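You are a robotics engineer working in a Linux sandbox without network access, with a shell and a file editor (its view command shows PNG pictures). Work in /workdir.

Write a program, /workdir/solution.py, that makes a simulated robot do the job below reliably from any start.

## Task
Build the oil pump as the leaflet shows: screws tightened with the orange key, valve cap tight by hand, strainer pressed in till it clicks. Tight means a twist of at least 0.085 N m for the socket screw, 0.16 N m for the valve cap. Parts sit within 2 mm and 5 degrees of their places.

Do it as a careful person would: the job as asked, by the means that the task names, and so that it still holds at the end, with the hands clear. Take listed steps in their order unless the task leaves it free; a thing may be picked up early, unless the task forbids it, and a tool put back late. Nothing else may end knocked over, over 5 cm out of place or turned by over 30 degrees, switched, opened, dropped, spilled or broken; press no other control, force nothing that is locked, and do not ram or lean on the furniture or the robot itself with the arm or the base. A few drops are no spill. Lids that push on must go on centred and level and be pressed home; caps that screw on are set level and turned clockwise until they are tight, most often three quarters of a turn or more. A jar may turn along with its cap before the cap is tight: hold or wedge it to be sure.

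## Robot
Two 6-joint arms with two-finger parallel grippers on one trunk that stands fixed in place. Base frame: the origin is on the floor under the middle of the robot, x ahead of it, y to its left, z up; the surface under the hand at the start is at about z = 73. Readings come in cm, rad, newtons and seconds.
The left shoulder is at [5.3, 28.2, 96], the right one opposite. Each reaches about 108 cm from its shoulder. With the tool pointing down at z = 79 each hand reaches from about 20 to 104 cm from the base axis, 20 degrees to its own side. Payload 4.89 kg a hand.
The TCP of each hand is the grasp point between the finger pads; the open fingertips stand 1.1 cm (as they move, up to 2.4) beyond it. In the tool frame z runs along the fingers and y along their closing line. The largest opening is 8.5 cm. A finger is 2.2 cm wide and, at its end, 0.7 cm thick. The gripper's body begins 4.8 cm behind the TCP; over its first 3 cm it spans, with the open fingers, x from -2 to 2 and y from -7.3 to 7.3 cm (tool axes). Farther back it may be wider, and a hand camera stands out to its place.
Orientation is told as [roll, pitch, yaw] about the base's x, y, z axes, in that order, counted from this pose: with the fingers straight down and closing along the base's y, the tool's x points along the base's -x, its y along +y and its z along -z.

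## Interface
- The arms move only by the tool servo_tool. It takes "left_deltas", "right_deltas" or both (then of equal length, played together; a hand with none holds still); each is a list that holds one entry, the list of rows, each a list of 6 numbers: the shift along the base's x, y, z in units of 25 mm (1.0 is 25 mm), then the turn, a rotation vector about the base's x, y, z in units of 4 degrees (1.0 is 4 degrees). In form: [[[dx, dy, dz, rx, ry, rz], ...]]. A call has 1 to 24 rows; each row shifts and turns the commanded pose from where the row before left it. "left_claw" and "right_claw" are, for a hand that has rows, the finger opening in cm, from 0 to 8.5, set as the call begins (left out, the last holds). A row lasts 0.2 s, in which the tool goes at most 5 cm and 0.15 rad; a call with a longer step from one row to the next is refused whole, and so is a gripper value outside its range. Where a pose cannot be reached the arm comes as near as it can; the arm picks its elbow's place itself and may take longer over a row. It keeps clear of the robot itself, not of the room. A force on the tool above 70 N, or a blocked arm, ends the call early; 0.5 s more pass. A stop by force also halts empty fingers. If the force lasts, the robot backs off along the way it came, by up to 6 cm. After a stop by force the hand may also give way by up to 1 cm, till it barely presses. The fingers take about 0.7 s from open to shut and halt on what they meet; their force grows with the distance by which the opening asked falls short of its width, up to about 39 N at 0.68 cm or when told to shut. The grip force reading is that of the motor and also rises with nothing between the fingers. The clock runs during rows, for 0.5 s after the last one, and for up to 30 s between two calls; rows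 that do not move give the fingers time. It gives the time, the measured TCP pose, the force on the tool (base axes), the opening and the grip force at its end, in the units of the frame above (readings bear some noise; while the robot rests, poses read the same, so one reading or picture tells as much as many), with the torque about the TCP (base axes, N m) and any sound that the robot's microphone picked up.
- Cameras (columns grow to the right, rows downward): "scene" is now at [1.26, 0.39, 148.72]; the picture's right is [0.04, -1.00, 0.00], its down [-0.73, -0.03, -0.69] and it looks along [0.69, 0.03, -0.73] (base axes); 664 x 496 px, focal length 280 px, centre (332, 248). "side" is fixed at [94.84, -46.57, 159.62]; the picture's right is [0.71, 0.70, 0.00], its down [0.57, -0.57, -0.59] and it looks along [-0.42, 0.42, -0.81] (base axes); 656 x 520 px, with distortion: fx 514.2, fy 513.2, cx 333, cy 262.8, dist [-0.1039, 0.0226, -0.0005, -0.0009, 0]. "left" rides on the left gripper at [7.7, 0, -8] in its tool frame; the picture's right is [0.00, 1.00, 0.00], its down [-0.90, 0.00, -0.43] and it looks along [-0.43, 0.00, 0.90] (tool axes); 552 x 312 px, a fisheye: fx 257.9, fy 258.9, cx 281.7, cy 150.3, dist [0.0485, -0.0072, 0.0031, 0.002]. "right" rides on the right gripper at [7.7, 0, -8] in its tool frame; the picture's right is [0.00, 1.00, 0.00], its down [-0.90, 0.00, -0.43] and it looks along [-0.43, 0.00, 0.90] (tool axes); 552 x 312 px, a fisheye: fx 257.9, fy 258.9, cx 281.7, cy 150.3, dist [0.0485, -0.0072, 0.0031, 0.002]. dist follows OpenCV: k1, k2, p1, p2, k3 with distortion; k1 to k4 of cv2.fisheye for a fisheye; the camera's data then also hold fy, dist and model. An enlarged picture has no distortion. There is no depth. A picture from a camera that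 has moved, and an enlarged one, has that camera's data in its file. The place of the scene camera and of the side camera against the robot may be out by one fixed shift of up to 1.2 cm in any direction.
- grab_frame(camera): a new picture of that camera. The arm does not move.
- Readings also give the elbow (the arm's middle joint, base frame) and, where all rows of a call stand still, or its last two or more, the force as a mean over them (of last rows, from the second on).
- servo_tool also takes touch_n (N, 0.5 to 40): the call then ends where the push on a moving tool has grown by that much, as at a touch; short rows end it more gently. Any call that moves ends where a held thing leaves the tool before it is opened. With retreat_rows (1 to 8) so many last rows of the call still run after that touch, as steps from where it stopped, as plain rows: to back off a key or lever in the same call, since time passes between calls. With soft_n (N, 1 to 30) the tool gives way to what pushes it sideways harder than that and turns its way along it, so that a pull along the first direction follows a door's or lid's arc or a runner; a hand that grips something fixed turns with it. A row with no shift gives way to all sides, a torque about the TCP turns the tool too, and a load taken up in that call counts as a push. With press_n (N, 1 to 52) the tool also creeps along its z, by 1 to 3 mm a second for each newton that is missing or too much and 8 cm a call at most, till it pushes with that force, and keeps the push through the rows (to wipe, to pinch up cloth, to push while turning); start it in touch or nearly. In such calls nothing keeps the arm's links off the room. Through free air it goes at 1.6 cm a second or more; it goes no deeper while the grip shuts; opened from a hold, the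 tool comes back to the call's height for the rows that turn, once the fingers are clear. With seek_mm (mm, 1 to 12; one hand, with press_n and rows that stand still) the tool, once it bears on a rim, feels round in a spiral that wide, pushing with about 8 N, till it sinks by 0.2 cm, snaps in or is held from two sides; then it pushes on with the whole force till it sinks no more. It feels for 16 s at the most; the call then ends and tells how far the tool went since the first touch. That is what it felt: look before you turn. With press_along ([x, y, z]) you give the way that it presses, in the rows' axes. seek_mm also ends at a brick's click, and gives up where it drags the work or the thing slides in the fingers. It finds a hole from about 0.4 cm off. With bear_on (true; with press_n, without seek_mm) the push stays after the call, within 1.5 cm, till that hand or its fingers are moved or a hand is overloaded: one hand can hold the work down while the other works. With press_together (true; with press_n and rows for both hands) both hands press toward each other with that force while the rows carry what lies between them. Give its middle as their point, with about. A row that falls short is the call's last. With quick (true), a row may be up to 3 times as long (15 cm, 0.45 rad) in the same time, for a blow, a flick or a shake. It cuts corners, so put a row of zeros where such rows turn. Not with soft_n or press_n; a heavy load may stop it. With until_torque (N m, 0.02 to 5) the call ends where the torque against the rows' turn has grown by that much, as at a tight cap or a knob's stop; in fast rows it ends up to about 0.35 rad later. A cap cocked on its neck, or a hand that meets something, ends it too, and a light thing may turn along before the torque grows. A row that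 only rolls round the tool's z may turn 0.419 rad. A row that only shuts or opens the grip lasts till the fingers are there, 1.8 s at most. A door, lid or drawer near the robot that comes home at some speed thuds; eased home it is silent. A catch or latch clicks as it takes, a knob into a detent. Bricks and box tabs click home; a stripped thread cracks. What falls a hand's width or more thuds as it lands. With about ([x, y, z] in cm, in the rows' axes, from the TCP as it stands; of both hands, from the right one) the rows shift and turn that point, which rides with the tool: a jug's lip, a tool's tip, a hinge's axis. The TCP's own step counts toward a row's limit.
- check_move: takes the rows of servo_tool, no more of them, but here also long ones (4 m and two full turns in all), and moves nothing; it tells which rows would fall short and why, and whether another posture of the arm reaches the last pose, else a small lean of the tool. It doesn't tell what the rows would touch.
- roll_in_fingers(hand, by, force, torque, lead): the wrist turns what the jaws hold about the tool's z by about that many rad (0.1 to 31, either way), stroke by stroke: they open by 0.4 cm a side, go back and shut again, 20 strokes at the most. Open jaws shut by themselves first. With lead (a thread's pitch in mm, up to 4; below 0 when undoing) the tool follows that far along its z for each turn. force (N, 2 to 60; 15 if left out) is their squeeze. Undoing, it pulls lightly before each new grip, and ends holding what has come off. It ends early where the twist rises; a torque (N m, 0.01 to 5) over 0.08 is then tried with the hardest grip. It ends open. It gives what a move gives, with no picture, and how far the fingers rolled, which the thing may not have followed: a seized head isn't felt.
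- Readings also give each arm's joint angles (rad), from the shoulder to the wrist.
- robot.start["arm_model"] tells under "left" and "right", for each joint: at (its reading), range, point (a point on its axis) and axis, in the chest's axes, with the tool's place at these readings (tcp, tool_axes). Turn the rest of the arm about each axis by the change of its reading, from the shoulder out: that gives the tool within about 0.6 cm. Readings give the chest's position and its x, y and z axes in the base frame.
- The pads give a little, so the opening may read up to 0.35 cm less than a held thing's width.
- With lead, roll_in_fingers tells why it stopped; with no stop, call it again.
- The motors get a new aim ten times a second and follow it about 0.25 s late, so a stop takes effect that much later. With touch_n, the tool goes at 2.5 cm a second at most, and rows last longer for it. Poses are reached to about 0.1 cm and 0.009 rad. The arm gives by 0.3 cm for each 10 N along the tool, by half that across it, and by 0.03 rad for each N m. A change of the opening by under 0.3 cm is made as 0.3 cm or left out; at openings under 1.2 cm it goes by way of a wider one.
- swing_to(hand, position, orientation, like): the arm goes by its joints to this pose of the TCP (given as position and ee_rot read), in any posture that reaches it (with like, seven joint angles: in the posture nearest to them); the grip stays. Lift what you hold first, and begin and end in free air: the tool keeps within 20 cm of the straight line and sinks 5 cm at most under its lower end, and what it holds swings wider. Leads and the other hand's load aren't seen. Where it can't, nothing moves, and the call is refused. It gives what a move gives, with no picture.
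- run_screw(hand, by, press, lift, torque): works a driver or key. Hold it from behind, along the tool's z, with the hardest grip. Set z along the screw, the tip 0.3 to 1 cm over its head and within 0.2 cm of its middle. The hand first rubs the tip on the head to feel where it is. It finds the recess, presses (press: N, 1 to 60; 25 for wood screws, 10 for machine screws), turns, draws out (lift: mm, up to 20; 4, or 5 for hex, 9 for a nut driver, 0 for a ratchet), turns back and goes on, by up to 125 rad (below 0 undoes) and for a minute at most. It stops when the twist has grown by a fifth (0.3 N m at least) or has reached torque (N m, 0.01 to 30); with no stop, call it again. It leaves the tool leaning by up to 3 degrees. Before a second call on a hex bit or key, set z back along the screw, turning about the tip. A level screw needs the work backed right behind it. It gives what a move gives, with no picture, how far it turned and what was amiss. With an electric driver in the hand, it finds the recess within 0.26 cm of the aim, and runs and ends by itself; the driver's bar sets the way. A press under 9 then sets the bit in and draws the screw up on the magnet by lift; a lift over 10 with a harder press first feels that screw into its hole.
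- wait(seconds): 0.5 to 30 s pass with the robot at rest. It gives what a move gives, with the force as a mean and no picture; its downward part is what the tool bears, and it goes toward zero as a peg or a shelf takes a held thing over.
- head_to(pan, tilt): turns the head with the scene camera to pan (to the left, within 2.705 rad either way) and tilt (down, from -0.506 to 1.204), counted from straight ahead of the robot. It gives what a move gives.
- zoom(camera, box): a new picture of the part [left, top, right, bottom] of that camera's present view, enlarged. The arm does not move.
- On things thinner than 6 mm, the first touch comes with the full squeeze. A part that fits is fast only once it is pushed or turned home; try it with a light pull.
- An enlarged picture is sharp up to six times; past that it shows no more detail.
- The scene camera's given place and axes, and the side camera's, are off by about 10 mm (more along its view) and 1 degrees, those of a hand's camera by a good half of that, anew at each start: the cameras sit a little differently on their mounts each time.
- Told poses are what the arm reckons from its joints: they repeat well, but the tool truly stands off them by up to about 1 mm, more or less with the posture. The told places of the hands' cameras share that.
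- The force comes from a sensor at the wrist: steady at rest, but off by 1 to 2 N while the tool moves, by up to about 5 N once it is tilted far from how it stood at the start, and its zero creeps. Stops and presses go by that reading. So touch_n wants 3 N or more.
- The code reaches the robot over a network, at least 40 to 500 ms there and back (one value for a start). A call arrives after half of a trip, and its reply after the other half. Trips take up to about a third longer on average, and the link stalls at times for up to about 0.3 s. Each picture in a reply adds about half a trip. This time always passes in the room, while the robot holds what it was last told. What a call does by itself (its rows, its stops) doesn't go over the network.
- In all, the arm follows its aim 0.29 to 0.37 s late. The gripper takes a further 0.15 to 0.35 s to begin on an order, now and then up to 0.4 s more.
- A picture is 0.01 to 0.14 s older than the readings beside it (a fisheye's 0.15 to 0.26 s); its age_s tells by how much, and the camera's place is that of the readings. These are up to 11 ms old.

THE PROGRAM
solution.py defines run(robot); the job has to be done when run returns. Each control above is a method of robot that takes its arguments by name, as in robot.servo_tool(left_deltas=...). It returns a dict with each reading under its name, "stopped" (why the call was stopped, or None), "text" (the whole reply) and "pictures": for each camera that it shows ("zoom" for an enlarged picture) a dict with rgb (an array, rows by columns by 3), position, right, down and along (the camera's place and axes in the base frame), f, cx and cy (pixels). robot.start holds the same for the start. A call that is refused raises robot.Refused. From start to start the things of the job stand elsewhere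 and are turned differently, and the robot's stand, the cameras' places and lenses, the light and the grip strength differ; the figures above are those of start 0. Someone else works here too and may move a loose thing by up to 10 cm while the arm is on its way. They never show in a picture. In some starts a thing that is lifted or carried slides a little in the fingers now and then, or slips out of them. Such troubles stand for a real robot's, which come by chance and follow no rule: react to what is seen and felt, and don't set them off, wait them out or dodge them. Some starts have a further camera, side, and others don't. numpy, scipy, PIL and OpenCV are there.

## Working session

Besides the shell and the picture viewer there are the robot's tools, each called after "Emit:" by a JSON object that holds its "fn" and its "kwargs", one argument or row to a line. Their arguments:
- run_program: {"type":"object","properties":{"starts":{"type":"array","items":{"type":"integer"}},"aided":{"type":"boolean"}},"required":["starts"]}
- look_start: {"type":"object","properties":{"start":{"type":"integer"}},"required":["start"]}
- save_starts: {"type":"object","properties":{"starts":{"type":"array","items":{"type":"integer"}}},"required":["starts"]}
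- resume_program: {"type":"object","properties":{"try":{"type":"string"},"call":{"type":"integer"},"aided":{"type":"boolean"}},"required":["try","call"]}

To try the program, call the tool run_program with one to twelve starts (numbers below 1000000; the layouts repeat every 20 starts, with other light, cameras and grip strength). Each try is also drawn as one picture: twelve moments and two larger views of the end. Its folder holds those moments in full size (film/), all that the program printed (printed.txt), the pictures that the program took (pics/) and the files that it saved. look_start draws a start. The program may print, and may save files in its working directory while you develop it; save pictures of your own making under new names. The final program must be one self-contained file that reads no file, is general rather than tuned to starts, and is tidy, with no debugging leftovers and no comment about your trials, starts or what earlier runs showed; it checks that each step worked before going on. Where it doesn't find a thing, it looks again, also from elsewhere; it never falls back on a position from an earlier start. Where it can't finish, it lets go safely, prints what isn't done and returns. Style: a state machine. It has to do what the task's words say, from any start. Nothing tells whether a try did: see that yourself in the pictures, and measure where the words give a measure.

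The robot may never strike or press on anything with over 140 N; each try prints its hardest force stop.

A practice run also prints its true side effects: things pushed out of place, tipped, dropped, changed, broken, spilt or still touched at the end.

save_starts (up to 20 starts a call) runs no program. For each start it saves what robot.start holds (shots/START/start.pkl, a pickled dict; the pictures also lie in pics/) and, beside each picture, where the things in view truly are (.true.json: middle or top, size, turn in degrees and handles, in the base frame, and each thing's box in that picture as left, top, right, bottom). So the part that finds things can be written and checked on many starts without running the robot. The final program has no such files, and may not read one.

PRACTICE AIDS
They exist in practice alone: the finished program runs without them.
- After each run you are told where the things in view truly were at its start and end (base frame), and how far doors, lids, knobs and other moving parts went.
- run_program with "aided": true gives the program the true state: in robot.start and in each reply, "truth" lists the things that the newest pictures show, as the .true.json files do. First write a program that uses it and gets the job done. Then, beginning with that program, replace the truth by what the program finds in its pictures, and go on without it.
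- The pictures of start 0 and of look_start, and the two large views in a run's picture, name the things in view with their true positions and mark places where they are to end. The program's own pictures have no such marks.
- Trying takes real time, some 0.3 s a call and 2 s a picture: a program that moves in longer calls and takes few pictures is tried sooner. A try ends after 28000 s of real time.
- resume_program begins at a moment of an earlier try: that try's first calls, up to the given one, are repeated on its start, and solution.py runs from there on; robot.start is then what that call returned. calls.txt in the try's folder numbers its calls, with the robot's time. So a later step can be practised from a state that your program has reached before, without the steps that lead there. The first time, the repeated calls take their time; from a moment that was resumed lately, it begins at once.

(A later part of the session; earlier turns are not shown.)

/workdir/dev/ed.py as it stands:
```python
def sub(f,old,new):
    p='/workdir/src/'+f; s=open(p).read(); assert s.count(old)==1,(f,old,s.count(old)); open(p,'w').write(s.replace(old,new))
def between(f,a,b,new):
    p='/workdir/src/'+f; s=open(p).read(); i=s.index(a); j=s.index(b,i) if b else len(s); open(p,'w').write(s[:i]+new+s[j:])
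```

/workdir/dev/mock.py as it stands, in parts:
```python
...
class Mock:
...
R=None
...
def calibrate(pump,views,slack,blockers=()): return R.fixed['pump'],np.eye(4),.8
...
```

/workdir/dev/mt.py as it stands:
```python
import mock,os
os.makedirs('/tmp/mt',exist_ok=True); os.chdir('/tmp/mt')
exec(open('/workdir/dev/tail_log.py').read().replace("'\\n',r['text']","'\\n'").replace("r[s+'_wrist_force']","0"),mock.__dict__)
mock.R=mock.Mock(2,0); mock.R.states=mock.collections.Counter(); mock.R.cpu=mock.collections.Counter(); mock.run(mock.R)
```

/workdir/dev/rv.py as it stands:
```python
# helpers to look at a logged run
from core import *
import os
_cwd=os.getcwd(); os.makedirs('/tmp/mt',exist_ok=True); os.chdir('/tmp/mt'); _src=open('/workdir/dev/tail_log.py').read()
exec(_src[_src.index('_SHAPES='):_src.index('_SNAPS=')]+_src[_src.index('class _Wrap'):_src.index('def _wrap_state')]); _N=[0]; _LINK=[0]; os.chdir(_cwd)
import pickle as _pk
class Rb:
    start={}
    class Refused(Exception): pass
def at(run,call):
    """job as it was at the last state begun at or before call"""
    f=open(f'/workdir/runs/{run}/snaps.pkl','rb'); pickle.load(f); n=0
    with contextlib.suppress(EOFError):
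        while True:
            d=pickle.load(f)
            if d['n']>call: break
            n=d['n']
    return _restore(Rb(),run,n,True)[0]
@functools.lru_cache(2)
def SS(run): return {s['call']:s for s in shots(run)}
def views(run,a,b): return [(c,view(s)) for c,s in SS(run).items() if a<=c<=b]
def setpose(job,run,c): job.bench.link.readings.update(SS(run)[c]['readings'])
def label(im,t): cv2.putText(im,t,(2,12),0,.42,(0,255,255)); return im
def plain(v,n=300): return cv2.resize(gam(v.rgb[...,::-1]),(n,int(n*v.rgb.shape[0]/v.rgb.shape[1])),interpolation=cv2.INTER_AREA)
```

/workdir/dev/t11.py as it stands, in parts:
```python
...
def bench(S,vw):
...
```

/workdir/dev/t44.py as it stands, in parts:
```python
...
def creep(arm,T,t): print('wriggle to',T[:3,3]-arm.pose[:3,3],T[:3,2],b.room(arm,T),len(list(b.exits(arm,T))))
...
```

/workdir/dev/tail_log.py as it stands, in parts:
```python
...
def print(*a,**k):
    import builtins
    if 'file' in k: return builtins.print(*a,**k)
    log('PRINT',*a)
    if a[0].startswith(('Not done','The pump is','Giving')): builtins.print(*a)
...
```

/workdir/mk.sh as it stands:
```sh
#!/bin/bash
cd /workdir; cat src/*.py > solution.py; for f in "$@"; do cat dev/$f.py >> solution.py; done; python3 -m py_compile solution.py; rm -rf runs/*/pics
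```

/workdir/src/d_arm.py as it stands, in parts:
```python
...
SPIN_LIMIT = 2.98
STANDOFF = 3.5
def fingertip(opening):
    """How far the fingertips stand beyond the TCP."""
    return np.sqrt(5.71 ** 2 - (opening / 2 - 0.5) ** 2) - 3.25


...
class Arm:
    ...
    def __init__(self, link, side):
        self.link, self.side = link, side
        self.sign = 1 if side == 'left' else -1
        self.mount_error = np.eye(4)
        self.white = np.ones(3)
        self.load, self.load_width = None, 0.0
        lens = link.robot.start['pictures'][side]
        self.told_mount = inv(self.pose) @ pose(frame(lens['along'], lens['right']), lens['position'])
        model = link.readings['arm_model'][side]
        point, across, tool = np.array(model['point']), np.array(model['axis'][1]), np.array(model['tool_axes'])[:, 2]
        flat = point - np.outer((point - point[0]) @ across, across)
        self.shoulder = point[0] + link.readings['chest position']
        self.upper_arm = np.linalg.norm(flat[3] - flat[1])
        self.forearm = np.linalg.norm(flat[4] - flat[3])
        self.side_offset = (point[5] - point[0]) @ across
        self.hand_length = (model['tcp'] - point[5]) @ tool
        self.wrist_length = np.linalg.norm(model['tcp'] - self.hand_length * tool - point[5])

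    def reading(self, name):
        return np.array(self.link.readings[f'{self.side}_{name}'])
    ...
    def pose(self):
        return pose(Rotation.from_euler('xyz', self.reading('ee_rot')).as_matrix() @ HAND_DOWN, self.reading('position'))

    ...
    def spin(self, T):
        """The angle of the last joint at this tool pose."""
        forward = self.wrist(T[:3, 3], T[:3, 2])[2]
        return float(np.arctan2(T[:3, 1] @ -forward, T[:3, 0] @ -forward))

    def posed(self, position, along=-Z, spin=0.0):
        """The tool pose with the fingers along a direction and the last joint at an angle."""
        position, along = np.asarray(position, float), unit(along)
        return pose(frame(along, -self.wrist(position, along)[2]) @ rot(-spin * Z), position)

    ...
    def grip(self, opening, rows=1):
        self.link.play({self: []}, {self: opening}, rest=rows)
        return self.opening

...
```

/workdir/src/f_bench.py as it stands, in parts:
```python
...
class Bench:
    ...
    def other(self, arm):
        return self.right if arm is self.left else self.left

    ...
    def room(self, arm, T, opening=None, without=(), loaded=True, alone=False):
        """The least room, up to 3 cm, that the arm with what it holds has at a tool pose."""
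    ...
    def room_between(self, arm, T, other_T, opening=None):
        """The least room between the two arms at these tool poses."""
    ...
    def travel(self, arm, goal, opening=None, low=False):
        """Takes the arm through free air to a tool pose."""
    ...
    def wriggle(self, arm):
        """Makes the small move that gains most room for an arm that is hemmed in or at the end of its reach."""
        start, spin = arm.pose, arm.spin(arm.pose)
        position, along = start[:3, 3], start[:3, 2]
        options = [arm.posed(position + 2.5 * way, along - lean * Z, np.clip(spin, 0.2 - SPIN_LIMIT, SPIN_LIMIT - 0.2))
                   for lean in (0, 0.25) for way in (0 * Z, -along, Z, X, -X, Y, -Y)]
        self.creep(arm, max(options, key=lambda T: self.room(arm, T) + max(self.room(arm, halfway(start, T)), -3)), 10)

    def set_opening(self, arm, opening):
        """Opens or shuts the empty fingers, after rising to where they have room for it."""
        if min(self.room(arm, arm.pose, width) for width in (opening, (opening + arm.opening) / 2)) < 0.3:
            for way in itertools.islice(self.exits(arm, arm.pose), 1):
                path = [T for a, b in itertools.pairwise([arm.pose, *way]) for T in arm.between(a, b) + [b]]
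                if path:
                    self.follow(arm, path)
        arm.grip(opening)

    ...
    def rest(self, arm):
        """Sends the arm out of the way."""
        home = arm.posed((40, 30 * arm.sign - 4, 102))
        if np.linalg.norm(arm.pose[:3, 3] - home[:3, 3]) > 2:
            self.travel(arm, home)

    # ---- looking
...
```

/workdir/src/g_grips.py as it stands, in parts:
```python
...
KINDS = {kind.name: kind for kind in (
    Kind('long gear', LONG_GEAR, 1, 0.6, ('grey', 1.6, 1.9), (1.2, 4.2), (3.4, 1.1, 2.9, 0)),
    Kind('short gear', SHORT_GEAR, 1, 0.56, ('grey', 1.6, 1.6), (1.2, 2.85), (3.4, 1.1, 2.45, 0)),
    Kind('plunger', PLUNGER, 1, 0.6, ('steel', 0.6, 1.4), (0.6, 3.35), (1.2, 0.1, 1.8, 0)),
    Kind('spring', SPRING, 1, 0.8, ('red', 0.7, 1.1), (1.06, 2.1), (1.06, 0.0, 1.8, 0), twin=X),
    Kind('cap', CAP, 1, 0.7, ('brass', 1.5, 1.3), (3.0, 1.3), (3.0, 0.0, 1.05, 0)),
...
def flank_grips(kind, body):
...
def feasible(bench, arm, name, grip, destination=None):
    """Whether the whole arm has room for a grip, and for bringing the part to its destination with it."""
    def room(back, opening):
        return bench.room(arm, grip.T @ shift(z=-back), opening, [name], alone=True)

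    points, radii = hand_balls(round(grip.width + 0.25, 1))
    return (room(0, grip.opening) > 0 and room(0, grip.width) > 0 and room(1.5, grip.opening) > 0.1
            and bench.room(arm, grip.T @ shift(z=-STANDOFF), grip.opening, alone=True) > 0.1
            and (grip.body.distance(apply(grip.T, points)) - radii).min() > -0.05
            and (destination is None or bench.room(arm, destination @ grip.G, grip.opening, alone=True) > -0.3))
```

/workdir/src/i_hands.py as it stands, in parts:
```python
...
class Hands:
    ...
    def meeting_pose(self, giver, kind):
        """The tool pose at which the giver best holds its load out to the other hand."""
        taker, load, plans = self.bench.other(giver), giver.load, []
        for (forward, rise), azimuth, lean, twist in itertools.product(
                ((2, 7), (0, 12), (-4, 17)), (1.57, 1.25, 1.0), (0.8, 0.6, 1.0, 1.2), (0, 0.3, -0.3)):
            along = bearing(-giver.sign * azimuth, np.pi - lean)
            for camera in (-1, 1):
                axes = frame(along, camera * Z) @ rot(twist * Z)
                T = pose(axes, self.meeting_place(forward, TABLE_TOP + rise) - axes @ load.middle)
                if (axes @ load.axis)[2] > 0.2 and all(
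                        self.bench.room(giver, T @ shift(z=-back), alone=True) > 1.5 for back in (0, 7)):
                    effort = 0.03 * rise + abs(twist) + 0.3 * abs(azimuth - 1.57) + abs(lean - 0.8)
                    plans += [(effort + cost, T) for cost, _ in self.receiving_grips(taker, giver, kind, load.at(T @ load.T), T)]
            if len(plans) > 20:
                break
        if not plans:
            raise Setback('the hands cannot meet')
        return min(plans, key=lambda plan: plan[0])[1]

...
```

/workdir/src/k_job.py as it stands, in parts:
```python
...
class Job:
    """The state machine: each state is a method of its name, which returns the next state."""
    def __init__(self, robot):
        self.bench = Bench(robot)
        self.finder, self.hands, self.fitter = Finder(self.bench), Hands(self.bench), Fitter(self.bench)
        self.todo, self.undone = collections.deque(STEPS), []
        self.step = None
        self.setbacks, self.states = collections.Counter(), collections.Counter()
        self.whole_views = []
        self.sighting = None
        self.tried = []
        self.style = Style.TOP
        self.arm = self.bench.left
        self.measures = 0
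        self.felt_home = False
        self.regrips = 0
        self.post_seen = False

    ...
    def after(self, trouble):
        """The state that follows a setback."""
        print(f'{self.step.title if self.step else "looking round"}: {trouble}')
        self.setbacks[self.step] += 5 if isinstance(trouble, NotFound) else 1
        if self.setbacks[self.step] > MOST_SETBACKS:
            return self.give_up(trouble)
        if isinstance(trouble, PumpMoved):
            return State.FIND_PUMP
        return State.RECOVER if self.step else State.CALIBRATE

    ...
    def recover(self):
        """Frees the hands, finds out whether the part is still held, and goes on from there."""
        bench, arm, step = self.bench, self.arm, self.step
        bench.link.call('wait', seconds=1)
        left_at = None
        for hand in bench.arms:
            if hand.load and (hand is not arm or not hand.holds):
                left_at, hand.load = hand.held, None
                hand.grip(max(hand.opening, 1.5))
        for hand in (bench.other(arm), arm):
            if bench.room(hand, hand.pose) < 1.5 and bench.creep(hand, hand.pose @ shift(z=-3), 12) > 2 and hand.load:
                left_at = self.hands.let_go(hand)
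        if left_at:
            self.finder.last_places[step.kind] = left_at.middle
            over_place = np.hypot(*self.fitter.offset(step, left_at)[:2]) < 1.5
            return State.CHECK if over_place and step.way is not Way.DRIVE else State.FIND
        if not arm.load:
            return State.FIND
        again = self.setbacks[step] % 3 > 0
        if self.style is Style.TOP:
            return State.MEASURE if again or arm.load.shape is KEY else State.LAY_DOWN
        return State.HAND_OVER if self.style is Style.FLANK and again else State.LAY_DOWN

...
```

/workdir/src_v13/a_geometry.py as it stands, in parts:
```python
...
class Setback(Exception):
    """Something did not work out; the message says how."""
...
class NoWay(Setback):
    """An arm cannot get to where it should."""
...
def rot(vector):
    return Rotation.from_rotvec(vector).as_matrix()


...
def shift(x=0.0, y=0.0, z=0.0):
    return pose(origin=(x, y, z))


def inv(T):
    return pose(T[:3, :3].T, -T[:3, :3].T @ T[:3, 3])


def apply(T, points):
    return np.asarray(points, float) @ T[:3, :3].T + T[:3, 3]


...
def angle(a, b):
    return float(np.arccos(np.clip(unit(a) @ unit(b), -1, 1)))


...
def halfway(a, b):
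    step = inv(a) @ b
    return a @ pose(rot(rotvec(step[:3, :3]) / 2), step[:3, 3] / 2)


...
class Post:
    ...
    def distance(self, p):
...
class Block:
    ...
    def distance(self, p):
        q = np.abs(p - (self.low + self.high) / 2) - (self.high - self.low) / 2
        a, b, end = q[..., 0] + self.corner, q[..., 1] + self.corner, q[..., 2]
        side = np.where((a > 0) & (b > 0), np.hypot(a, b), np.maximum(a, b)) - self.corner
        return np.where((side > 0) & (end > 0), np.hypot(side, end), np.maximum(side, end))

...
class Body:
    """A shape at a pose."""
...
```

```bash
cd /workdir/dev; export OMP_NUM_THREADS=1 OPENBLAS_NUM_THREADS=1; cat > p4.py <<'EOF'
from ed import *
between('f_bench','''        start, spin = arm.pose, arm.spin(arm.pose)''','''    def set_opening(''','''        start, spin = arm.pose, np.clip(arm.spin(arm.pose), 0.2 - SPIN_LIMIT, SPIN_LIMIT - 0.2)
        position, along = start[:3, 3], start[:3, 2]
        for far, lean in ((2.5, 0.25), (5, 0.5), (9, 0.9)):
            options = [arm.posed(position + far * way, along - down * Z, spin)
                       for down in (0, lean) for way in (0 * Z, -along, Z, X, -X, Y, -Y)]
            goal = max(options, key=lambda T: self.room(arm, T) + max(self.room(arm, halfway(start, T)), -3))
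            if self.room(arm, goal) > 0:
                break
        self.creep(arm, goal, 10)

''')
sub('f_bench','''        home = arm.posed((40, 30 * arm.sign - 4, 102))
        if np.linalg.norm(arm.pose[:3, 3] - home[:3, 3]) > 2:
            self.travel(arm, home)
''','''        if np.linalg.norm((arm.pose - arm.home)[:3, 3]) > 2:
            self.travel(arm, arm.home)
''')
sub('d_arm','''        self.wrist_length = np.linalg.norm(model['tcp'] - self.hand_length * tool - point[5])
''','''        self.wrist_length = np.linalg.norm(model['tcp'] - self.hand_length * tool - point[5])
        self.home = self.posed((40, 30 * self.sign - 4, 102))
''')
sub('g_grips','''            and (grip.body.distance(''','''            and bench.room_between(arm, grip.T @ shift(z=-STANDOFF), bench.other(arm).home, grip.opening) > 2
            and (grip.body.distance(''')
EOF
cat ed.py; python3 p4.py; python3 t44.py | grep wriggle
cat > t51.py <<'EOF'
# which flank grips can be handed over
import mock
from mock import *
mock.R=R=Mock(2,0); R.states=collections.Counter(); R.cpu=collections.Counter()
j=Job(R); j.calibrate(); b=j.bench; b.rest(b.left); b.rest(b.right)
for name in sys.argv[1:]:
    kind=KINDS[name]; seen={}
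    for tilt in (0,45,90,135,180):
        body=Body(kind.shape,pose(rot(np.radians(tilt)*X),(60,0,76)))
        for G,w,worth,deeper in flank_grips(kind,body):
            for g in (G,G@np.diag([-1.,-1,1,1])):
                L=inv(g); k=(round(np.degrees(angle(L[:3,2],Z))),round(L[0,2],1)>0,round(fingertip(w)-apply(L,(kind.flank[3],0,kind.flank[1]))[2],2))
                seen.setdefault(k,(L,w))
    res=collections.defaultdict(str)
    for k,(L,w) in sorted(seen.items()):
        for arm in b.arms[1:]:
            arm.load=Body(kind.shape,L); b.link.readings[arm.side+'_width']=w
            try: j.hands.meeting_pose(arm,kind); res[k[:2]]+='+'
            except Setback: res[k[:2]]+='-'
            arm.load=None
    print(name,{f'{k[0]}{"pm"[int(k[1])]}':v for k,v in res.items()},flush=True)
EOF
(timeout 500 python3 t51.py cap cover strainer key spring > o1.txt 2>&1 & timeout 500 python3 t51.py screw pin 'short gear' 'long gear' plunger > o2.txt 2>&1; wait); cat o1.txt o2.txt
```

```text
def sub(f,old,new):
    p='/workdir/src/'+f; s=open(p).read(); assert s.count(old)==1,(f,old,s.count(old)); open(p,'w').write(s.replace(old,new))
def between(f,a,b,new):
    p='/workdir/src/'+f; s=open(p).read(); i=s.index(a); j=s.index(b,i) if b else len(s); open(p,'w').write(s[:i]+new+s[j:])
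wriggle to [0. 0. 0.] [ 0.289  0.888 -0.358] -inf 0
cap {'45p': '+', '45m': '+', '62p': '+++++', '62m': '+++++', '78p': '+++++', '78m': '+++++', '90p': '+++++', '90m': '+++++', '101p': '+++++', '101m': '+++++', '112p': '+++++', '112m': '+++--'}
cover {'45p': '++', '45m': '++', '62p': '++++++++++', '62m': '++++++++++'}
strainer {'45p': '+', '45m': '+', '62p': '+++++', '62m': '+++++', '78p': '+++++', '78m': '+++++', '90p': '+++++', '90m': '+++++', '101p': '+++++', '101m': '+++++', '112p': '+++++', '112m': '+++--'}
key {'45p': '+', '45m': '+', '62p': '+++++', '62m': '+++++', '78p': '+++++', '78m': '+++++', '90p': '+++++', '90m': '+++++', '101p': '+++++', '101m': '++++-', '112p': '+++++', '112m': '-----'}
spring {'45p': '+', '45m': '+', '62p': '+++++', '62m': '+++++', '78p': '+++++', '78m': '+++++', '90p': '+++++', '90m': '+++++', '101p': '+++++', '101m': '+++++', '112p': '+++++', '112m': '+++--'}
screw {'45p': '+', '45m': '+', '62p': '+++++', '62m': '+++++', '78p': '+++++', '78m': '+++++', '90p': '+++++', '90m': '+++++', '101p': '+++++', '101m': '+++++', '112p': '+++++', '112m': '+++--'}
pin {'45p': '+', '45m': '+', '62p': '+++++', '62m': '+++++', '78p': '+++++', '78m': '+++++', '90p': '+++++', '90m': '+++++', '101p': '+++++', '101m': '+++++', '112p': '+++++', '112m': '+++--'}
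short gear {'45p': '+', '45m': '+', '62p': '+++++', '62m': '+++++', '78p': '+++++', '78m': '+++++', '90p': '+++++', '90m': '+++++', '101p': '+++++', '101m': '+++++', '112p': '+++++', '112m': '++---'}
long gear {'45p': '+', '45m': '+', '62p': '+++++', '62m': '+++++', '78p': '+++++', '78m': '+++++', '90p': '+++++', '90m': '+++++', '101p': '+++++', '101m': '+++++', '112p': '+++++', '112m': '+++++'}
plunger {'45p': '+', '45m': '+', '62p': '+++++', '62m': '+++++', '78p': '+++++', '78m': '+++++', '90p': '+++++', '90m': '+++++', '101p': '+++++', '101m': '+++++', '112p': '+++++', '112m': '+++++'}Traceback (most recent call last):
  File "/workdir/dev/p4.py", line 2, in <module>
    between('f_bench','''        start, spin = arm.pose, arm.spin(arm.pose)''','''    def set_opening(''','''        start, spin = arm.pose, np.clip(arm.spin(arm.pose), 0.2 - SPIN_LIMIT, SPIN_LIMIT - 0.2)
    ~~~~~~~^^^^^^^^^^^^^^^^^^^^^^^^^^^^^^^^^^^^^^^^^^^^^^^^^^^^^^^^^^^^^^^^^^^^^^^^^^^^^^^^^^^^^^^^^^^^^^^^^^^^^^^^^^^^^^^^^^^^^^^^^^^^^^^^^^^^^^^^^^^^^^^^^^^^^^^^^^^^^^^^^^^^^^^^^^^^^^^^^^^^^^^^^^^^^^^^^
            position, along = start[:3, 3], start[:3, 2]
            ^^^^^^^^^^^^^^^^^^^^^^^^^^^^^^^^^^^^^^^^^^^^
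    ...<7 lines>...
    
    
    ''')
    ^^^^
  File "/workdir/dev/ed.py", line 4, in between
    p='/workdir/src/'+f; s=open(p).read(); i=s.index(a); j=s.index(b,i) if b else len(s); open(p,'w').write(s[:i]+new+s[j:])
                           ~~~~^^^
FileNotFoundError: [Errno 2] No such file or directory: '/workdir/src/f_bench'
```

```bash
cd /workdir/dev; export OMP_NUM_THREADS=1 OPENBLAS_NUM_THREADS=1; sed -i "s#p='/workdir/src/'+f;#p='/workdir/src/'+f.removesuffix('.py')+'.py';#" ed.py; cat >> p4.py <<'EOF'
sub('i_hands','((2, 7), (0, 12), (-4, 17))','((2, 7), (0, 12), (-4, 17), (12, 17))')
EOF
python3 p4.py; python3 t44.py | grep wriggle
sed -i 's/for arm in b.arms\[1:\]/for arm in b.arms/; s/Mock(2,0)/Mock(int(sys.argv[1]),0)/; s/sys.argv\[1:\]/sys.argv[2:]/' t51.py
(timeout 500 python3 t51.py 6 cap cover screw > o1.txt 2>&1 & timeout 500 python3 t51.py 12 cap cover key > o2.txt 2>&1; wait); cat o1.txt o2.txt
```

```text
wriggle to [5. 0. 0.] [ 0.228  0.7   -0.677] 3.0 11
cap {'45p': '++', '45m': '++', '62p': '++++++++++', '62m': '++++++++++', '78p': '++++++++++', '78m': '++++++++++', '90p': '++++++++++', '90m': '++++++++++', '101p': '++++++++++', '101m': '++++++++++', '112p': '++++++++++', '112m': '++++++----'}
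cover {'45p': '++++', '45m': '++++', '62p': '++++++++++++++++++++', '62m': '++++++++++++++++++++'}
screw {'45p': '++', '45m': '++', '62p': '++++++++++', '62m': '++++++++++', '78p': '++++++++++', '78m': '++++++++++', '90p': '++++++++++', '90m': '++++++++++', '101p': '++++++++++', '101m': '++++++++++', '112p': '++++++++++', '112m': '++++++----'}
cap {'45p': '++', '45m': '++', '62p': '++++++++++', '62m': '++++++++++', '78p': '++++++++++', '78m': '++++++++++', '90p': '++++++++++', '90m': '++++++++++', '101p': '++++++++++', '101m': '++++++++++', '112p': '++++++++++', '112m': '++++++----'}
cover {'45p': '++++', '45m': '++++', '62p': '++++++++++++++++++++', '62m': '++++++++++++++++++++'}
key {'45p': '++', '45m': '++', '62p': '++++++++++', '62m': '++++++++++', '78p': '++++++++++', '78m': '++++++++++', '90p': '++++++++++', '90m': '++++++++++', '101p': '++++++++++', '101m': '++++++++--', '112p': '++++++++++', '112m': '----------'}
```

```bash
cd /workdir/dev; export OMP_NUM_THREADS=1 OPENBLAS_NUM_THREADS=1; cat > p5.py <<'EOF'
from ed import *
sub('i_hands',"raise Setback('the hands cannot meet')","raise NoWay('the hands cannot meet')")
sub('k_job',"""        self.setbacks[self.step] += 5 if""","""        self.trouble = trouble
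        self.setbacks[self.step] += 5 if""")
sub('k_job',"""        self.whole_views = []
        self.sighting = None
""","""        self.trouble = None
        self.whole_views = []
        self.sighting = None
""")
sub('k_job',"again = self.setbacks[step] % 3 > 0","again = self.setbacks[step] % 3 > 0 and not isinstance(self.trouble, NoWay)")
EOF
python3 p5.py; timeout 200 python3 mt.py 2>&1 | tail -3; grep -c . /tmp/mt/log.txt; grep "log error\|BUG" /tmp/mt/log.txt | head -3; cd ..; ./mk.sh tail_log; free -m
```

```text
The pump is built.
306
               total        used        free      shared  buff/cache   available
Mem:            3984         367        3516          13         326        3617
Swap:              0           0           0
```

Emit:
{"fn": "run_program", "kwargs": {
  "starts": [14,15,21,57,26]
}}

```text
start 14: the program ran to its end; ended at 2173 s after 950 calls; force stops 0; side effects: none; picture: runs/014_start14/film.png
truly, at the start (base frame, cm): oil pump middle [69.6, 3.1, 76.0], turned 13.0 degrees; long-shafted pump gear middle [68.6, 30.6, 77.1], turned 111.0 degrees; short-shafted pump gear middle [64.2, 14.7, 75.1], turned -121.0 degrees; locating pin middle [57.6, -27.4, 74.2], turned 109.0 degrees; locating pin middle [69.4, -31.4, 75.1], turned 174.0 degrees; pump cover middle [80.0, -18.3, 75.0], turned 17.0 degrees; relief plunger middle [68.0, 22.8, 76.1], turned -16.0 degrees; relief spring middle [70.4, 14.9, 74.6], turned -166.0 degrees; socket screw middle [71.1, -18.7, 74.3], turned -130.0 degrees; socket screw middle [69.6, -25.4, 74.3], turned 102.0 degrees; socket screw middle [72.1, -29.0, 74.3], turned -48.0 degrees; valve cap middle [84.4, 29.9, 74.5], turned 89.0 degrees; oil strainer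 middle [73.5, 41.5, 75.9], turned -19.0 degrees; t-handled hex key middle [75.0, -29.0, 79.0], turned -90.0 degrees; pump cover parts board middle [71.0, -22.0, 75.4], turned -90.0 degrees; yellow test lead middle [70.3, -43.0, 73.3]
truly, at the end (base frame, cm): oil pump middle [69.6, 3.1, 76.0], turned 12.0 degrees; long-shafted pump gear middle [68.2, 2.7, 78.2], turned 83.0 degrees; short-shafted pump gear middle [71.1, 3.4, 77.1], turned -112.0 degrees; locating pin middle [72.8, 5.7, 77.8], turned 136.0 degrees; locating pin middle [65.7, 4.2, 77.8], turned -167.0 degrees; pump cover middle [69.6, 3.1, 78.2], turned 12.0 degrees; relief plunger middle [68.0, 22.8, 76.1], turned -16.0 degrees; relief spring middle [70.4, 14.9, 74.6], turned -166.0 degrees; socket screw middle [73.7, 2.0, 78.0], turned 81.0 degrees; socket screw middle [69.2, 5.2, 78.3], turned -65.0 degrees; socket screw middle [66.3, 0.4, 78.0], turned -152.0 degrees; valve cap middle [84.4, 29.9, 74.5], turned 89.0 degrees; oil strainer middle [73.5, 41.5, 75.9], turned -19.0 degrees; t-handled hex key middle [45.8, 3.1, 75.1], turned 118.0 degrees; pump gear parts board middle [69.5, 30.5, 74.0], turned -86.0 degrees; yellow test lead middle [70.3, -43.0, 73.3]
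Giving up: the left arm finds no clear way
Not done: key back in its post, screw 3 tight, key back in its post, plunger, spring, valve cap, strainer

start 15: the program ran to its end; ended at 2700 s after 1127 calls; force stops 1, the hardest at 70 N; side effects: none; picture: runs/014_start15/film.png
truly, at the start (base frame, cm): oil pump middle [67.0, -1.5, 76.0], turned -90.0 degrees; long-shafted pump gear middle [57.7, 17.6, 76.2], turned 86.0 degrees; short-shafted pump gear middle [75.0, 33.2, 76.0], turned 70.0 degrees; locating pin middle [76.7, -40.8, 74.2], turned -63.0 degrees; locating pin middle [68.9, -18.8, 75.1], turned 172.0 degrees; pump cover middle [79.7, -21.5, 75.0], turned 38.0 degrees; relief plunger middle [68.4, 22.5, 76.1], turned 44.0 degrees; relief spring middle [84.1, 20.1, 74.6], turned -99.0 degrees; socket screw middle [70.5, -23.4, 74.3], turned 12.0 degrees; socket screw middle [61.1, -31.8, 74.3], turned -24.0 degrees; socket screw middle [60.7, -37.0, 74.3], turned -106.0 degrees; valve cap middle [76.2, 22.4, 75.2], turned -63.0 degrees; oil strainer middle [82.2, 27.5, 75.9], turned -169.0 degrees; pump gear parts board middle [71.0, 24.0, 74.0], turned -90.0 degrees; t-handled hex key middle [75.0, -34.0, 79.0], turned -90.0 degrees; pump cover parts board middle [71.0, -27.0, 75.4], turned -90.0 degrees
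truly, at the end (base frame, cm): oil pump middle [67.0, -1.5, 76.0], turned -90.0 degrees; long-shafted pump gear middle [67.0, 0.0, 78.2], turned 87.0 degrees; short-shafted pump gear middle [67.0, -3.0, 77.1], turned 1.0 degrees; locating pin middle [68.9, -5.1, 77.8], turned -126.0 degrees; locating pin middle [68.9, 2.1, 77.8], turned -110.0 degrees; pump cover middle [67.0, -1.4, 78.2], turned -90.0 degrees; relief plunger middle [68.4, 22.5, 76.1], turned 44.0 degrees; relief spring middle [84.1, 20.1, 74.6], turned -99.0 degrees; socket screw middle [69.2, -1.5, 78.0], turned -82.0 degrees; socket screw middle [65.1, 2.3, 78.0], turned -96.0 degrees; socket screw middle [65.1, -5.3, 78.0], turned -1.0 degrees; valve cap middle [76.2, 22.4, 75.2], turned -63.0 degrees; oil strainer middle [82.2, 27.5, 75.9], turned -169.0 degrees; t-handled hex key middle [32.5, 9.2, 73.8], turned 116.0 degrees; pump gear parts board middle [71.0, 24.0, 74.0], turned -90.0 degrees; pump cover parts board middle [72.5, -30.2, 75.4], turned -85.0 degrees
Giving up: the left arm was stopped: stopped in row 7 (left hand): the held thing left the tool; the commanded pose is now the measured one
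Not done: key back in its post, plunger, spring, valve cap, strainer

start 21: the program ran to its end; ended at 1978 s after 658 calls; force stops 0; side effects: none; picture: runs/014_start21/film.png
truly, at the start (base frame, cm): oil pump middle [69.6, -1.9, 76.0], turned -2.0 degrees; long-shafted pump gear middle [57.9, 14.4, 76.2], turned 67.0 degrees; short-shafted pump gear middle [85.9, 17.3, 74.8], turned 74.0 degrees; locating pin middle [71.7, -13.6, 75.1], turned -56.0 degrees; locating pin middle [77.7, -26.8, 75.1], turned -28.0 degrees; pump cover middle [81.2, -13.5, 74.8], turned -176.0 degrees; relief plunger middle [77.8, 14.2, 75.2], turned -13.0 degrees; relief spring middle [79.6, 34.0, 75.5], turned -101.0 degrees; socket screw middle [67.3, -21.7, 74.3], turned -173.0 degrees; socket screw middle [56.0, -27.4, 73.4], turned 116.0 degrees; socket screw middle [61.5, -32.6, 74.3], turned -23.0 degrees; valve cap middle [86.0, 28.4, 74.5], turned 87.0 degrees; oil strainer middle [76.6, 42.5, 75.0], turned 4.0 degrees; t-handled hex key middle [75.0, -29.0, 79.0], turned -90.0 degrees; pump gear parts board middle [71.0, 29.0, 74.0], turned -90.0 degrees; pump cover parts board middle [71.0, -22.0, 75.4], turned -90.0 degrees
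truly, at the end (base frame, cm): oil pump middle [69.6, -1.9, 76.0], turned -3.0 degrees; long-shafted pump gear middle [68.1, -1.8, 78.2], turned 55.0 degrees; short-shafted pump gear middle [71.1, -1.9, 77.1], turned -147.0 degrees; locating pin middle [66.1, 0.2, 77.8], turned -59.0 degrees; locating pin middle [73.3, -0.1, 77.8], turned 117.0 degrees; pump cover middle [69.6, -1.8, 78.2], turned -3.0 degrees; relief plunger middle [63.2, -1.6, 78.0], turned -30.0 degrees; relief spring middle [63.2, -1.6, 78.8], turned -133.0 degrees; socket screw middle [69.7, 0.3, 78.0], turned -52.0 degrees; socket screw middle [65.7, -3.6, 78.0], turned 103.0 degrees; socket screw middle [73.3, -3.9, 78.0], turned -89.0 degrees; valve cap middle [63.2, -1.6, 79.5], turned -54.0 degrees; oil strainer middle [76.2, -2.2, 79.4], turned -23.0 degrees; t-handled hex key middle [75.0, -28.9, 79.0], turned -89.0 degrees; pump gear parts board middle [71.0, 29.0, 74.0], turned -90.0 degrees; yellow test lead middle [70.3, -43.0, 73.3]
The pump is built.

start 57: the program ran to its end; ended at 2000 s after 842 calls; force stops 0; side effects: none; picture: runs/014_start57/film.png
truly, at the start (base frame, cm): oil pump middle [57.0, 8.5, 76.0], turned -90.0 degrees; long-shafted pump gear middle [54.3, 18.8, 75.0], turned -171.0 degrees; short-shafted pump gear middle [76.4, 30.3, 74.7], turned 87.0 degrees; locating pin middle [70.6, -3.3, 73.4], turned 7.0 degrees; locating pin middle [51.9, -15.7, 75.1], turned 149.0 degrees; pump cover middle [71.4, -19.8, 74.5], turned -109.0 degrees; relief plunger middle [66.4, 24.9, 76.1], turned -88.0 degrees; relief spring middle [64.5, 19.9, 74.6], turned 37.0 degrees; socket screw middle [60.5, -18.3, 74.3], turned -157.0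 degrees; socket screw middle [49.8, -20.2, 74.3], turned -93.0 degrees; socket screw middle [49.8, -26.3, 74.3], turned 180.0 degrees; valve cap middle [65.9, 31.9, 75.2], turned 62.0 degrees; oil strainer middle [76.0, 41.8, 74.4], turned 61.0 degrees; t-handled hex key middle [65.0, -24.0, 79.0], turned -90.0 degrees; pump cover parts board middle [61.0, -17.0, 75.4], turned -90.0 degrees; yellow test lead middle [60.3, -38.0, 73.3]
truly, at the end (base frame, cm): oil pump middle [57.0, 8.5, 76.0], turned -90.0 degrees; long-shafted pump gear middle [57.0, 10.0, 78.2], turned 154.0 degrees; short-shafted pump gear middle [57.0, 7.0, 77.1], turned -65.0 degrees; locating pin middle [58.9, 4.9, 77.8], turned 168.0 degrees; locating pin middle [58.9, 12.1, 77.8], turned -145.0 degrees; pump cover middle [57.0, 8.5, 78.2], turned -90.0 degrees; relief plunger middle [57.0, 14.9, 78.0], turned -95.0 degrees; relief spring middle [57.0, 15.0, 78.8], turned 32.0 degrees; socket screw middle [55.1, 12.3, 78.0], turned -90.0 degrees; socket screw middle [59.2, 8.5, 78.0], turned -37.0 degrees; socket screw middle [55.1, 4.7, 78.0], turned -25.0 degrees; valve cap middle [57.0, 14.9, 79.5], turned 84.0 degrees; oil strainer middle [57.0, 1.9, 79.4], turned -130.0 degrees; t-handled hex key middle [65.1, -24.0, 79.0], turned -90.0 degrees; yellow test lead middle [60.3, -38.0, 73.3]; blue test lead middle [60.3, -44.0, 73.3]
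The pump is built.

start 26: the program ran to its end; ended at 1930 s after 766 calls; force stops 0; side effects: none; picture: runs/014_start26/film.png
truly, at the start (base frame, cm): oil pump middle [57.9, 5.1, 76.0], turned 95.0 degrees; long-shafted pump gear middle [64.4, 40.1, 77.1], turned -169.0 degrees; short-shafted pump gear middle [64.5, 23.6, 76.0], turned 59.0 degrees; locating pin middle [52.6, -24.5, 74.2], turned 114.0 degrees; locating pin middle [79.1, -15.7, 74.2], turned 94.0 degrees; pump cover middle [68.5, -12.6, 75.2], turned -15.0 degrees; relief plunger middle [74.3, 14.8, 75.2], turned -4.0 degrees; relief spring middle [65.3, 30.1, 75.5], turned -69.0 degrees; socket screw middle [60.8, -19.5, 74.3], turned -46.0 degrees; socket screw middle [54.1, -28.9, 74.2], turned 145.0 degrees; socket screw middle [62.8, -31.2, 74.3], turned -85.0 degrees; valve cap middle [79.3, 20.0, 74.3], turned -10.0 degrees; oil strainer middle [79.1, 34.0, 74.6], turned 17.0 degrees; pump gear parts board middle [65.1, 29.8, 74.0], turned -91.0 degrees; red test lead middle [65.3, 50.0, 73.3]; t-handled hex key middle [70.0, -29.0, 79.0], turned -90.0 degrees
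truly, at the end (base frame, cm): oil pump middle [57.9, 5.1, 76.0], turned 95.0 degrees; long-shafted pump gear middle [58.1, 3.6, 78.2], turned 157.0 degrees; short-shafted pump gear middle [57.8, 6.6, 77.1], turned 15.0 degrees; locating pin middle [55.7, 8.5, 77.8], turned -166.0 degrees; locating pin middle [56.3, 1.4, 77.8], turned 179.0 degrees; pump cover middle [57.9, 5.1, 78.2], turned 95.0 degrees; relief plunger middle [58.5, -1.3, 78.0], turned -25.0 degrees; relief spring middle [58.5, -1.3, 78.8], turned -95.0 degrees; socket screw middle [60.1, 1.5, 78.0], turned -84.0 degrees; socket screw middle [59.5, 9.0, 78.0], turned 108.0 degrees; socket screw middle [55.7, 4.9, 78.0], turned -7.0 degrees; valve cap middle [58.5, -1.3, 79.5], turned -81.0 degrees; oil strainer middle [57.3, 11.7, 79.4], turned -133.0 degrees; t-handled hex key middle [69.9, -28.9, 79.0], turned -90.0 degrees; pump gear parts board middle [65.1, 29.8, 74.0], turned -91.0 degrees; yellow test lead middle [65.3, -43.0, 73.3]
The pump is built.
```

```bash
cd /workdir; cat > dev/L.sh <<'EOF'
L () { awk -v a=$2 -v b=$3 '{n=substr($1,2)+0} n>=a&&n<=b' runs/$(ls runs | grep "_start$1$" | tail -1)/log.txt | sed -E 's/stopped in row [0-9]+ \((left|right) hand\): //; s/ +/ /g; s/; the commanded pose is now the measured one//' | cut -c1-${W:-150}; }
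P () { for s in "$@"; do echo "== $s"; L $s 0 9999 | grep "PRINT\|BUG\|GUARD" | sed 's/PRINT //' | cut -c1-110; done; }
EOF
. dev/L.sh; P 14 15 21 57 26
```

```text
== 14
[254 448] screw 1: the left arm was stopped: the held thing left the tool
[397 706] screw 2: the load has slipped from the right hand
[521 928] screw 1 tight: the right arm was stopped: the held thing left the tool
[550 970] screw 1 tight: the fingers shut to 0.00 cm instead of 0.54 cm
[566 999] screw 1 tight: the hands cannot meet
[721 1651] key back in its post: the left arm finds no clear way
[731 1678] key back in its post: the left arm finds no clear way
[733 1688] key back in its post: the left arm was stopped: the held thing left the tool
[786 1785] key back in its post: the left arm finds no clear way
[796 1813] key back in its post: the left arm finds no clear way
[806 1840] key back in its post: the left arm finds no clear way
[816 1867] key back in its post: the left arm finds no clear way
[826 1895] key back in its post: the left arm finds no clear way
[836 1922] key back in its post: the left arm finds no clear way
[846 1949] key back in its post: the left arm finds no clear way
[848 1958] key back in its post: the left arm was stopped: the held thing left the tool
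[878 1996] key back in its post: the hands cannot meet
[924 2101] key back in its post: the left arm finds no clear way
[934 2129] key back in its post: the left arm finds no clear way
[944 2158] key back in its post: the left arm finds no clear way
[944 2158] Giving up: the left arm finds no clear way
[950 2173] Not done: key back in its post, screw 3 tight, key back in its post, plunger, spring, valve cap, st
== 15
[141 262] short gear: the part does not go in
[328 625] screw 2: there is no room to grip the part
[359 687] screw 2: the part leaves the other hand no room
[515 1108] screw 1 tight: the part met something over its place
[664 1760] key back in its post: the right arm was stopped: the held thing left the tool
[692 1801] key back in its post: the load has slipped from the right hand
[718 1834] key back in its post: the fingers met something on their way to the part
[757 1926] key back in its post: the left arm was stopped: the held thing left the tool
[865 2152] key back in its post: the part is not at its place
[892 2189] key back in its post: the fingers shut to 0.00 cm instead of 0.54 cm
[909 2220] key back in its post: the fingers shut to 0.00 cm instead of 0.54 cm
[944 2290] key back in its post: the load has slipped from the right hand
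[1018 2438] key back in its post: the left arm finds no clear way
[1028 2469] key back in its post: the left arm finds no clear way
[1030 2476] key back in its post: the left arm was stopped: the held thing left the tool
[1103 2623] key back in its post: the left arm finds no clear way
[1113 2653] key back in its post: the left arm finds no clear way
[1123 2684] key back in its post: the left arm finds no clear way
[1125 2692] key back in its post: the left arm was stopped: the held thing left the tool
[1125 2692] Giving up: the left arm was stopped: the held thing left the tool
[1127 2700] Not done: key back in its post, plunger, spring, valve cap, strainer
== 21
[658 1978] The pump is built.
== 57
[180 318] short gear: the part does not go in
[236 423] short gear: the part does not go in
[291 525] short gear: the part does not go in
[842 2000] The pump is built.
== 26
[558 1349] screw 3 tight: the screw did not turn on: the bit has found no recess
[766 1930] The pump is built.
```

```bash
cd /workdir; . dev/L.sh; W=135 L 14 500 800 | grep -v "look_at_base\|RECOVER"
```

```text
[500 891] < servo l {'touch_n': 4} [69.23, 5.27, 81.59] [-0.2, -0.3, 1.1] touch
[501 893] < servo l {'touch_n': 4} [69.23, 5.27, 81.59] [-0.5, -0.3, 1.0] touch
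[501 893] sinks True [0. 0.03 0.15]
[503 897] ## screw 3 CHECK cpu 154
[505 897] inspect 1 0.94 [0. 0.01 0.01]
[505 897] ## screw 1 tight FIND cpu 154
[513 909] examine key 1 1.22 [ 74.99 -29.12 79. ] ax[ 0. -0. 1.] 0
[513 909] ## screw 1 tight PICK cpu 157
[513 909] choose_grip right TOP w 1.60 open 2.80 lean 0 worth 0.00
[519 923] close_on right 1.55 T [ 0.03 -0. 9.83] [ 0. 0. -1.]
[520 926] ## screw 1 tight MEASURE r cpu 157
[521 928] < servo r [71.51, -25.62, 91.85] [0.5, -0.5, 0.1] the held thing left the tool
[521 928] PRINT screw 1 tight: the right arm was stopped: the held thing left the tool
[523 932] ## screw 1 tight FIND cpu 157
[536 940] spot key ['1.05', '0.92']
[542 955] examine key 21 1.04 [ 64.48 -30.29 74.91] ax[-0.57 0.82 0. ] 0
[542 955] ## screw 1 tight PICK cpu 167
[542 955] choose_grip right FLANK w 0.54 open 1.74 lean 0 worth 1.33
[547 966] < servo r {'touch_n': 3} [64.2, -29.76, 77.05] [-0.6, -0.5, 1.2] touch
[548 967] < servo r {'touch_n': 3} [64.2, -29.71, 77.05] [-0.4, -0.3, 1.2] touch
[550 970] PRINT screw 1 tight: the fingers shut to 0.00 cm instead of 0.54 cm
[552 974] ## screw 1 tight FIND cpu 167
[559 983] examine key 21 0.98 [ 64.5 -30.19 74.79] ax[-0.58 0.81 0.02] 0
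[559 983] ## screw 1 tight PICK cpu 168
[559 983] choose_grip right FLANK w 0.54 open 1.74 lean 21 worth 1.27
[564 995] < servo r {'touch_n': 3} [63.97, -29.46, 76.75] [1.3, 0.6, 1.1] touch
[565 996] close_on right 0.57 T [-4.84 0. 4.06] [ 0.93 -0. -0.37]
[566 999] ## screw 1 tight HAND_OVER r cpu 169
[566 999] PRINT screw 1 tight: the hands cannot meet
[567 1009] ## screw 1 tight LAY_DOWN r cpu 176
[569 1015] < servo r {'touch_n': 4} [44.69, -19.09, 75.87] [0.7, 1.0, 0.1] touch
[570 1016] < servo r {'touch_n': 4} [44.69, -19.09, 75.84] [0.4, 0.7, 0.1] touch
[572 1020] lay_down [ 45.2 -19.81 73.88] ax[-0.58 0.81 0.01]
[572 1020] ## screw 1 tight FIND cpu 177
[579 1029] examine key 22 0.99 [ 45.16 -19.9 74.02] ax[-0.58 0.81 -0.04] 21
[579 1029] ## screw 1 tight PICK cpu 178
[579 1029] choose_grip right ROUGH w 7.21 open 8.41 lean 17 worth 0.63
[584 1040] close_on right 0.57 T [-4.88 0. -0.01] [ 0.94 -0. 0.33]
[585 1043] ## screw 1 tight LAY_DOWN r cpu 178
[587 1047] < servo r {'touch_n': 4} [45.43, -20.1, 75.65] [-1.1, -1.1, 1.9] touch
[588 1048] < servo r {'touch_n': 4} [45.43, -20.1, 75.65] [-0.9, -0.9, 1.4] touch
[590 1052] lay_down [ 45.19 -19.75 74.02] ax[-0.59 0.81 -0.04]
[590 1052] ## screw 1 tight FIND cpu 178
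[597 1061] examine key 23 0.99 [ 45.1 -19.79 74.15] ax[-0.59 0.81 -0.03] 36
[597 1061] ## screw 1 tight PICK cpu 179
[597 1061] choose_grip right FLANK w 0.54 open 1.74 lean 13 worth 1.54
[603 1074] close_on right 0.57 T [-5.72 0. 1.77] [ 1. -0. -0.]
[604 1077] ## screw 1 tight HAND_OVER r cpu 180
[614 1098] sight_load 1.09 [ 0.15 -0. 0.54] 2deg
[619 1110] close_on left 1.60 T [-0.04 -0. 9.81] [ 0. 0. -1.]
[622 1118] ## screw 1 tight MEASURE l cpu 185
[631 1140] sight_load 0.70 [-0. -0. 0.18] 0deg 0.99 [-0.15 -0. 0.15] 0deg
[631 1140] measure [-0.12 -0. 9.97] [ 0. 0. -1.]
[631 1140] ## screw 1 tight OFFER l cpu 189
[634 1146] look_at_load 0.05 [0. 0. 0.] 0deg
[637 1149] look_at_load 0.04 [0. 0. 0.] 0deg
[638 1150] ## screw 1 tight FIT l cpu 190
[639 1222] < run_s l [66.27, 0.52, 90.04] [0.0, 0.1, -0.3] turned: 13.125
[640 1224] ## screw 1 tight OFFER l cpu 190
[643 1229] look_at_load inf [0. 0. 0.] 0deg
[643 1229] ## screw 1 tight MEASURE l cpu 191
[652 1252] sight_load 0.73 [0.04 0.01 0.82] 1deg 1.03 [-0.06 0.01 0.82] 0deg
[652 1252] measure [-0.12 0.01 10.79] [ 0.01 -0. -1. ]
[652 1252] ## screw 1 tight OFFER l cpu 195
[655 1258] look_at_load 0.07 [0. 0. 0.] 0deg
[658 1261] look_at_load 0.06 [0. 0. 0.] 0deg
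[659 1262] ## screw 1 tight FIT l cpu 196
[660 1319] < run_s l [66.36, 0.37, 89.79] [-0.6, -0.4, -0.5] turned: 13.666
[661 1321] ## screw 1 tight OFFER l cpu 196
[664 1326] look_at_load 0.06 [0. 0. 0.] 0deg
[667 1328] look_at_load 0.06 [0. 0. 0.] 0deg
[668 1330] ## screw 1 tight FIT l cpu 196
[669 1359] < run_s l [66.4, 0.39, 89.16] [0.0, -0.2, 0.9] turned: 3.002 / stopped: the twist has grown
[670 1361] ## screw 2 tight OFFER l cpu 197
[673 1364] look_at_load 0.06 [0. 0. 0.] 0deg
[676 1366] look_at_load 0.08 [0. 0. 0.] 0deg
[677 1368] ## screw 2 tight FIT l cpu 197
[678 1424] < run_s l [73.83, 2.02, 90.09] [-0.5, -0.3, -0.6] turned: 10.681
[679 1426] ## screw 2 tight OFFER l cpu 197
[682 1432] look_at_load 0.07 [0. 0. 0.] 0deg
[685 1434] look_at_load 0.07 [0. 0. 0.] 0deg
[686 1436] ## screw 2 tight FIT l cpu 198
[687 1490] < run_s l [73.79, 2.03, 89.86] [-0.5, -0.3, -0.5] turned: 14.731
[688 1492] ## screw 2 tight OFFER l cpu 198
[691 1497] look_at_load 0.06 [0. 0. 0.] 0deg
[694 1499] look_at_load 0.06 [0. 0. 0.] 0deg
[695 1501] ## screw 2 tight FIT l cpu 198
[696 1543] < run_s l [73.82, 2.0, 89.66] [-0.3, -0.3, 1.7] turned: 6.545 / stopped: the twist has grown
[697 1545] ## screw 3 tight OFFER l cpu 199
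[700 1549] look_at_load 0.01 [0. 0. 0.] 0deg
[703 1551] look_at_load 0.02 [0. 0. 0.] 0deg
[704 1553] ## screw 3 tight FIT l cpu 199
[705 1618] < run_s l [69.2, 5.33, 90.53] [-0.4, -0.3, -0.4] turned: 15.097
[706 1620] ## screw 3 tight OFFER l cpu 199
[709 1625] look_at_load 0.01 [0. 0. 0.] 0deg
[712 1627] look_at_load inf [0. 0. 0.] 0deg
[712 1627] ## screw 3 tight MEASURE l cpu 200
[721 1651] sight_load 0.79 [0.11 0.01 0.81] 0deg 1.09 [-0.03 0.02 0.76] 1deg
[721 1651] measure [-0.08 0.02 11.58] [ 0. -0. -1.]
[721 1651] ## key back in its post OFFER l cpu 204
[721 1651] PRINT key back in its post: the left arm finds no clear way
[722 1656] ## key back in its post MEASURE l cpu 204
[731 1678] sight_load 0.63 [0.06 0. 0.36] 1deg 1.06 [0.01 0.03 0.5 ] 1deg
[731 1678] measure [-0.05 0.04 12.01] [-0.01 -0.01 -1. ]
[731 1678] ## key back in its post OFFER l cpu 208
[731 1678] PRINT key back in its post: the left arm finds no clear way
[732 1683] ## key back in its post MEASURE l cpu 208
[733 1688] < servo l [44.26, 2.08, 94.05] [-0.3, 0.0, 0.2] the held thing left the tool
[733 1688] PRINT key back in its post: the left arm was stopped: the held thing left the tool
[735 1692] ## key back in its post FIND cpu 208
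[748 1701] spot key ['1.02']
[754 1710] examine key 24 0.95 [42.42 -0.01 73.66] ax[-0.79 0.61 0.06] 4
[754 1710] ## key back in its post PICK cpu 211
[754 1710] choose_grip right FLANK w 0.54 open 1.74 lean 4 worth 1.59
[760 1725] < servo r {'touch_n': 3} [41.96, 0.26, 75.53] [0.3, -1.5, 1.4] touch
[761 1726] close_on right 0.57 T [-5.74 0. 1.83] [ 1. -0. -0.]
[762 1729] ## key back in its post HAND_OVER r cpu 212
[769 1743] sight_load 1.12 [ 0.12 0.1 -0.46] 3deg
[774 1754] close_on left 1.55 T [ 0.11 -0. 9.81] [ 0. 0. -1.]
[777 1762] ## key back in its post MEASURE l cpu 217
[786 1785] sight_load 0.69 [ 0.15 -0. 0.13] 0deg 1.02 [0.04 0. 0.12] 0deg
[786 1785] measure [ 0.21 -0. 9.94] [-0. 0. -1.]
[786 1785] ## key back in its post OFFER l cpu 220
[786 1785] PRINT key back in its post: the left arm finds no clear way
[787 1789] ## key back in its post MEASURE l cpu 220
[796 1813] sight_load 0.70 [ 0.01 -0. -0.01] 0deg 1.05 [-0.05 0. 0.01] 0deg
[796 1813] measure [ 0.19 -0. 9.94] [-0. 0. -1.]
[796 1813] ## key back in its post OFFER l cpu 224
[796 1813] PRINT key back in its post: the left arm finds no clear way
[797 1817] ## key back in its post MEASURE l cpu 224
```

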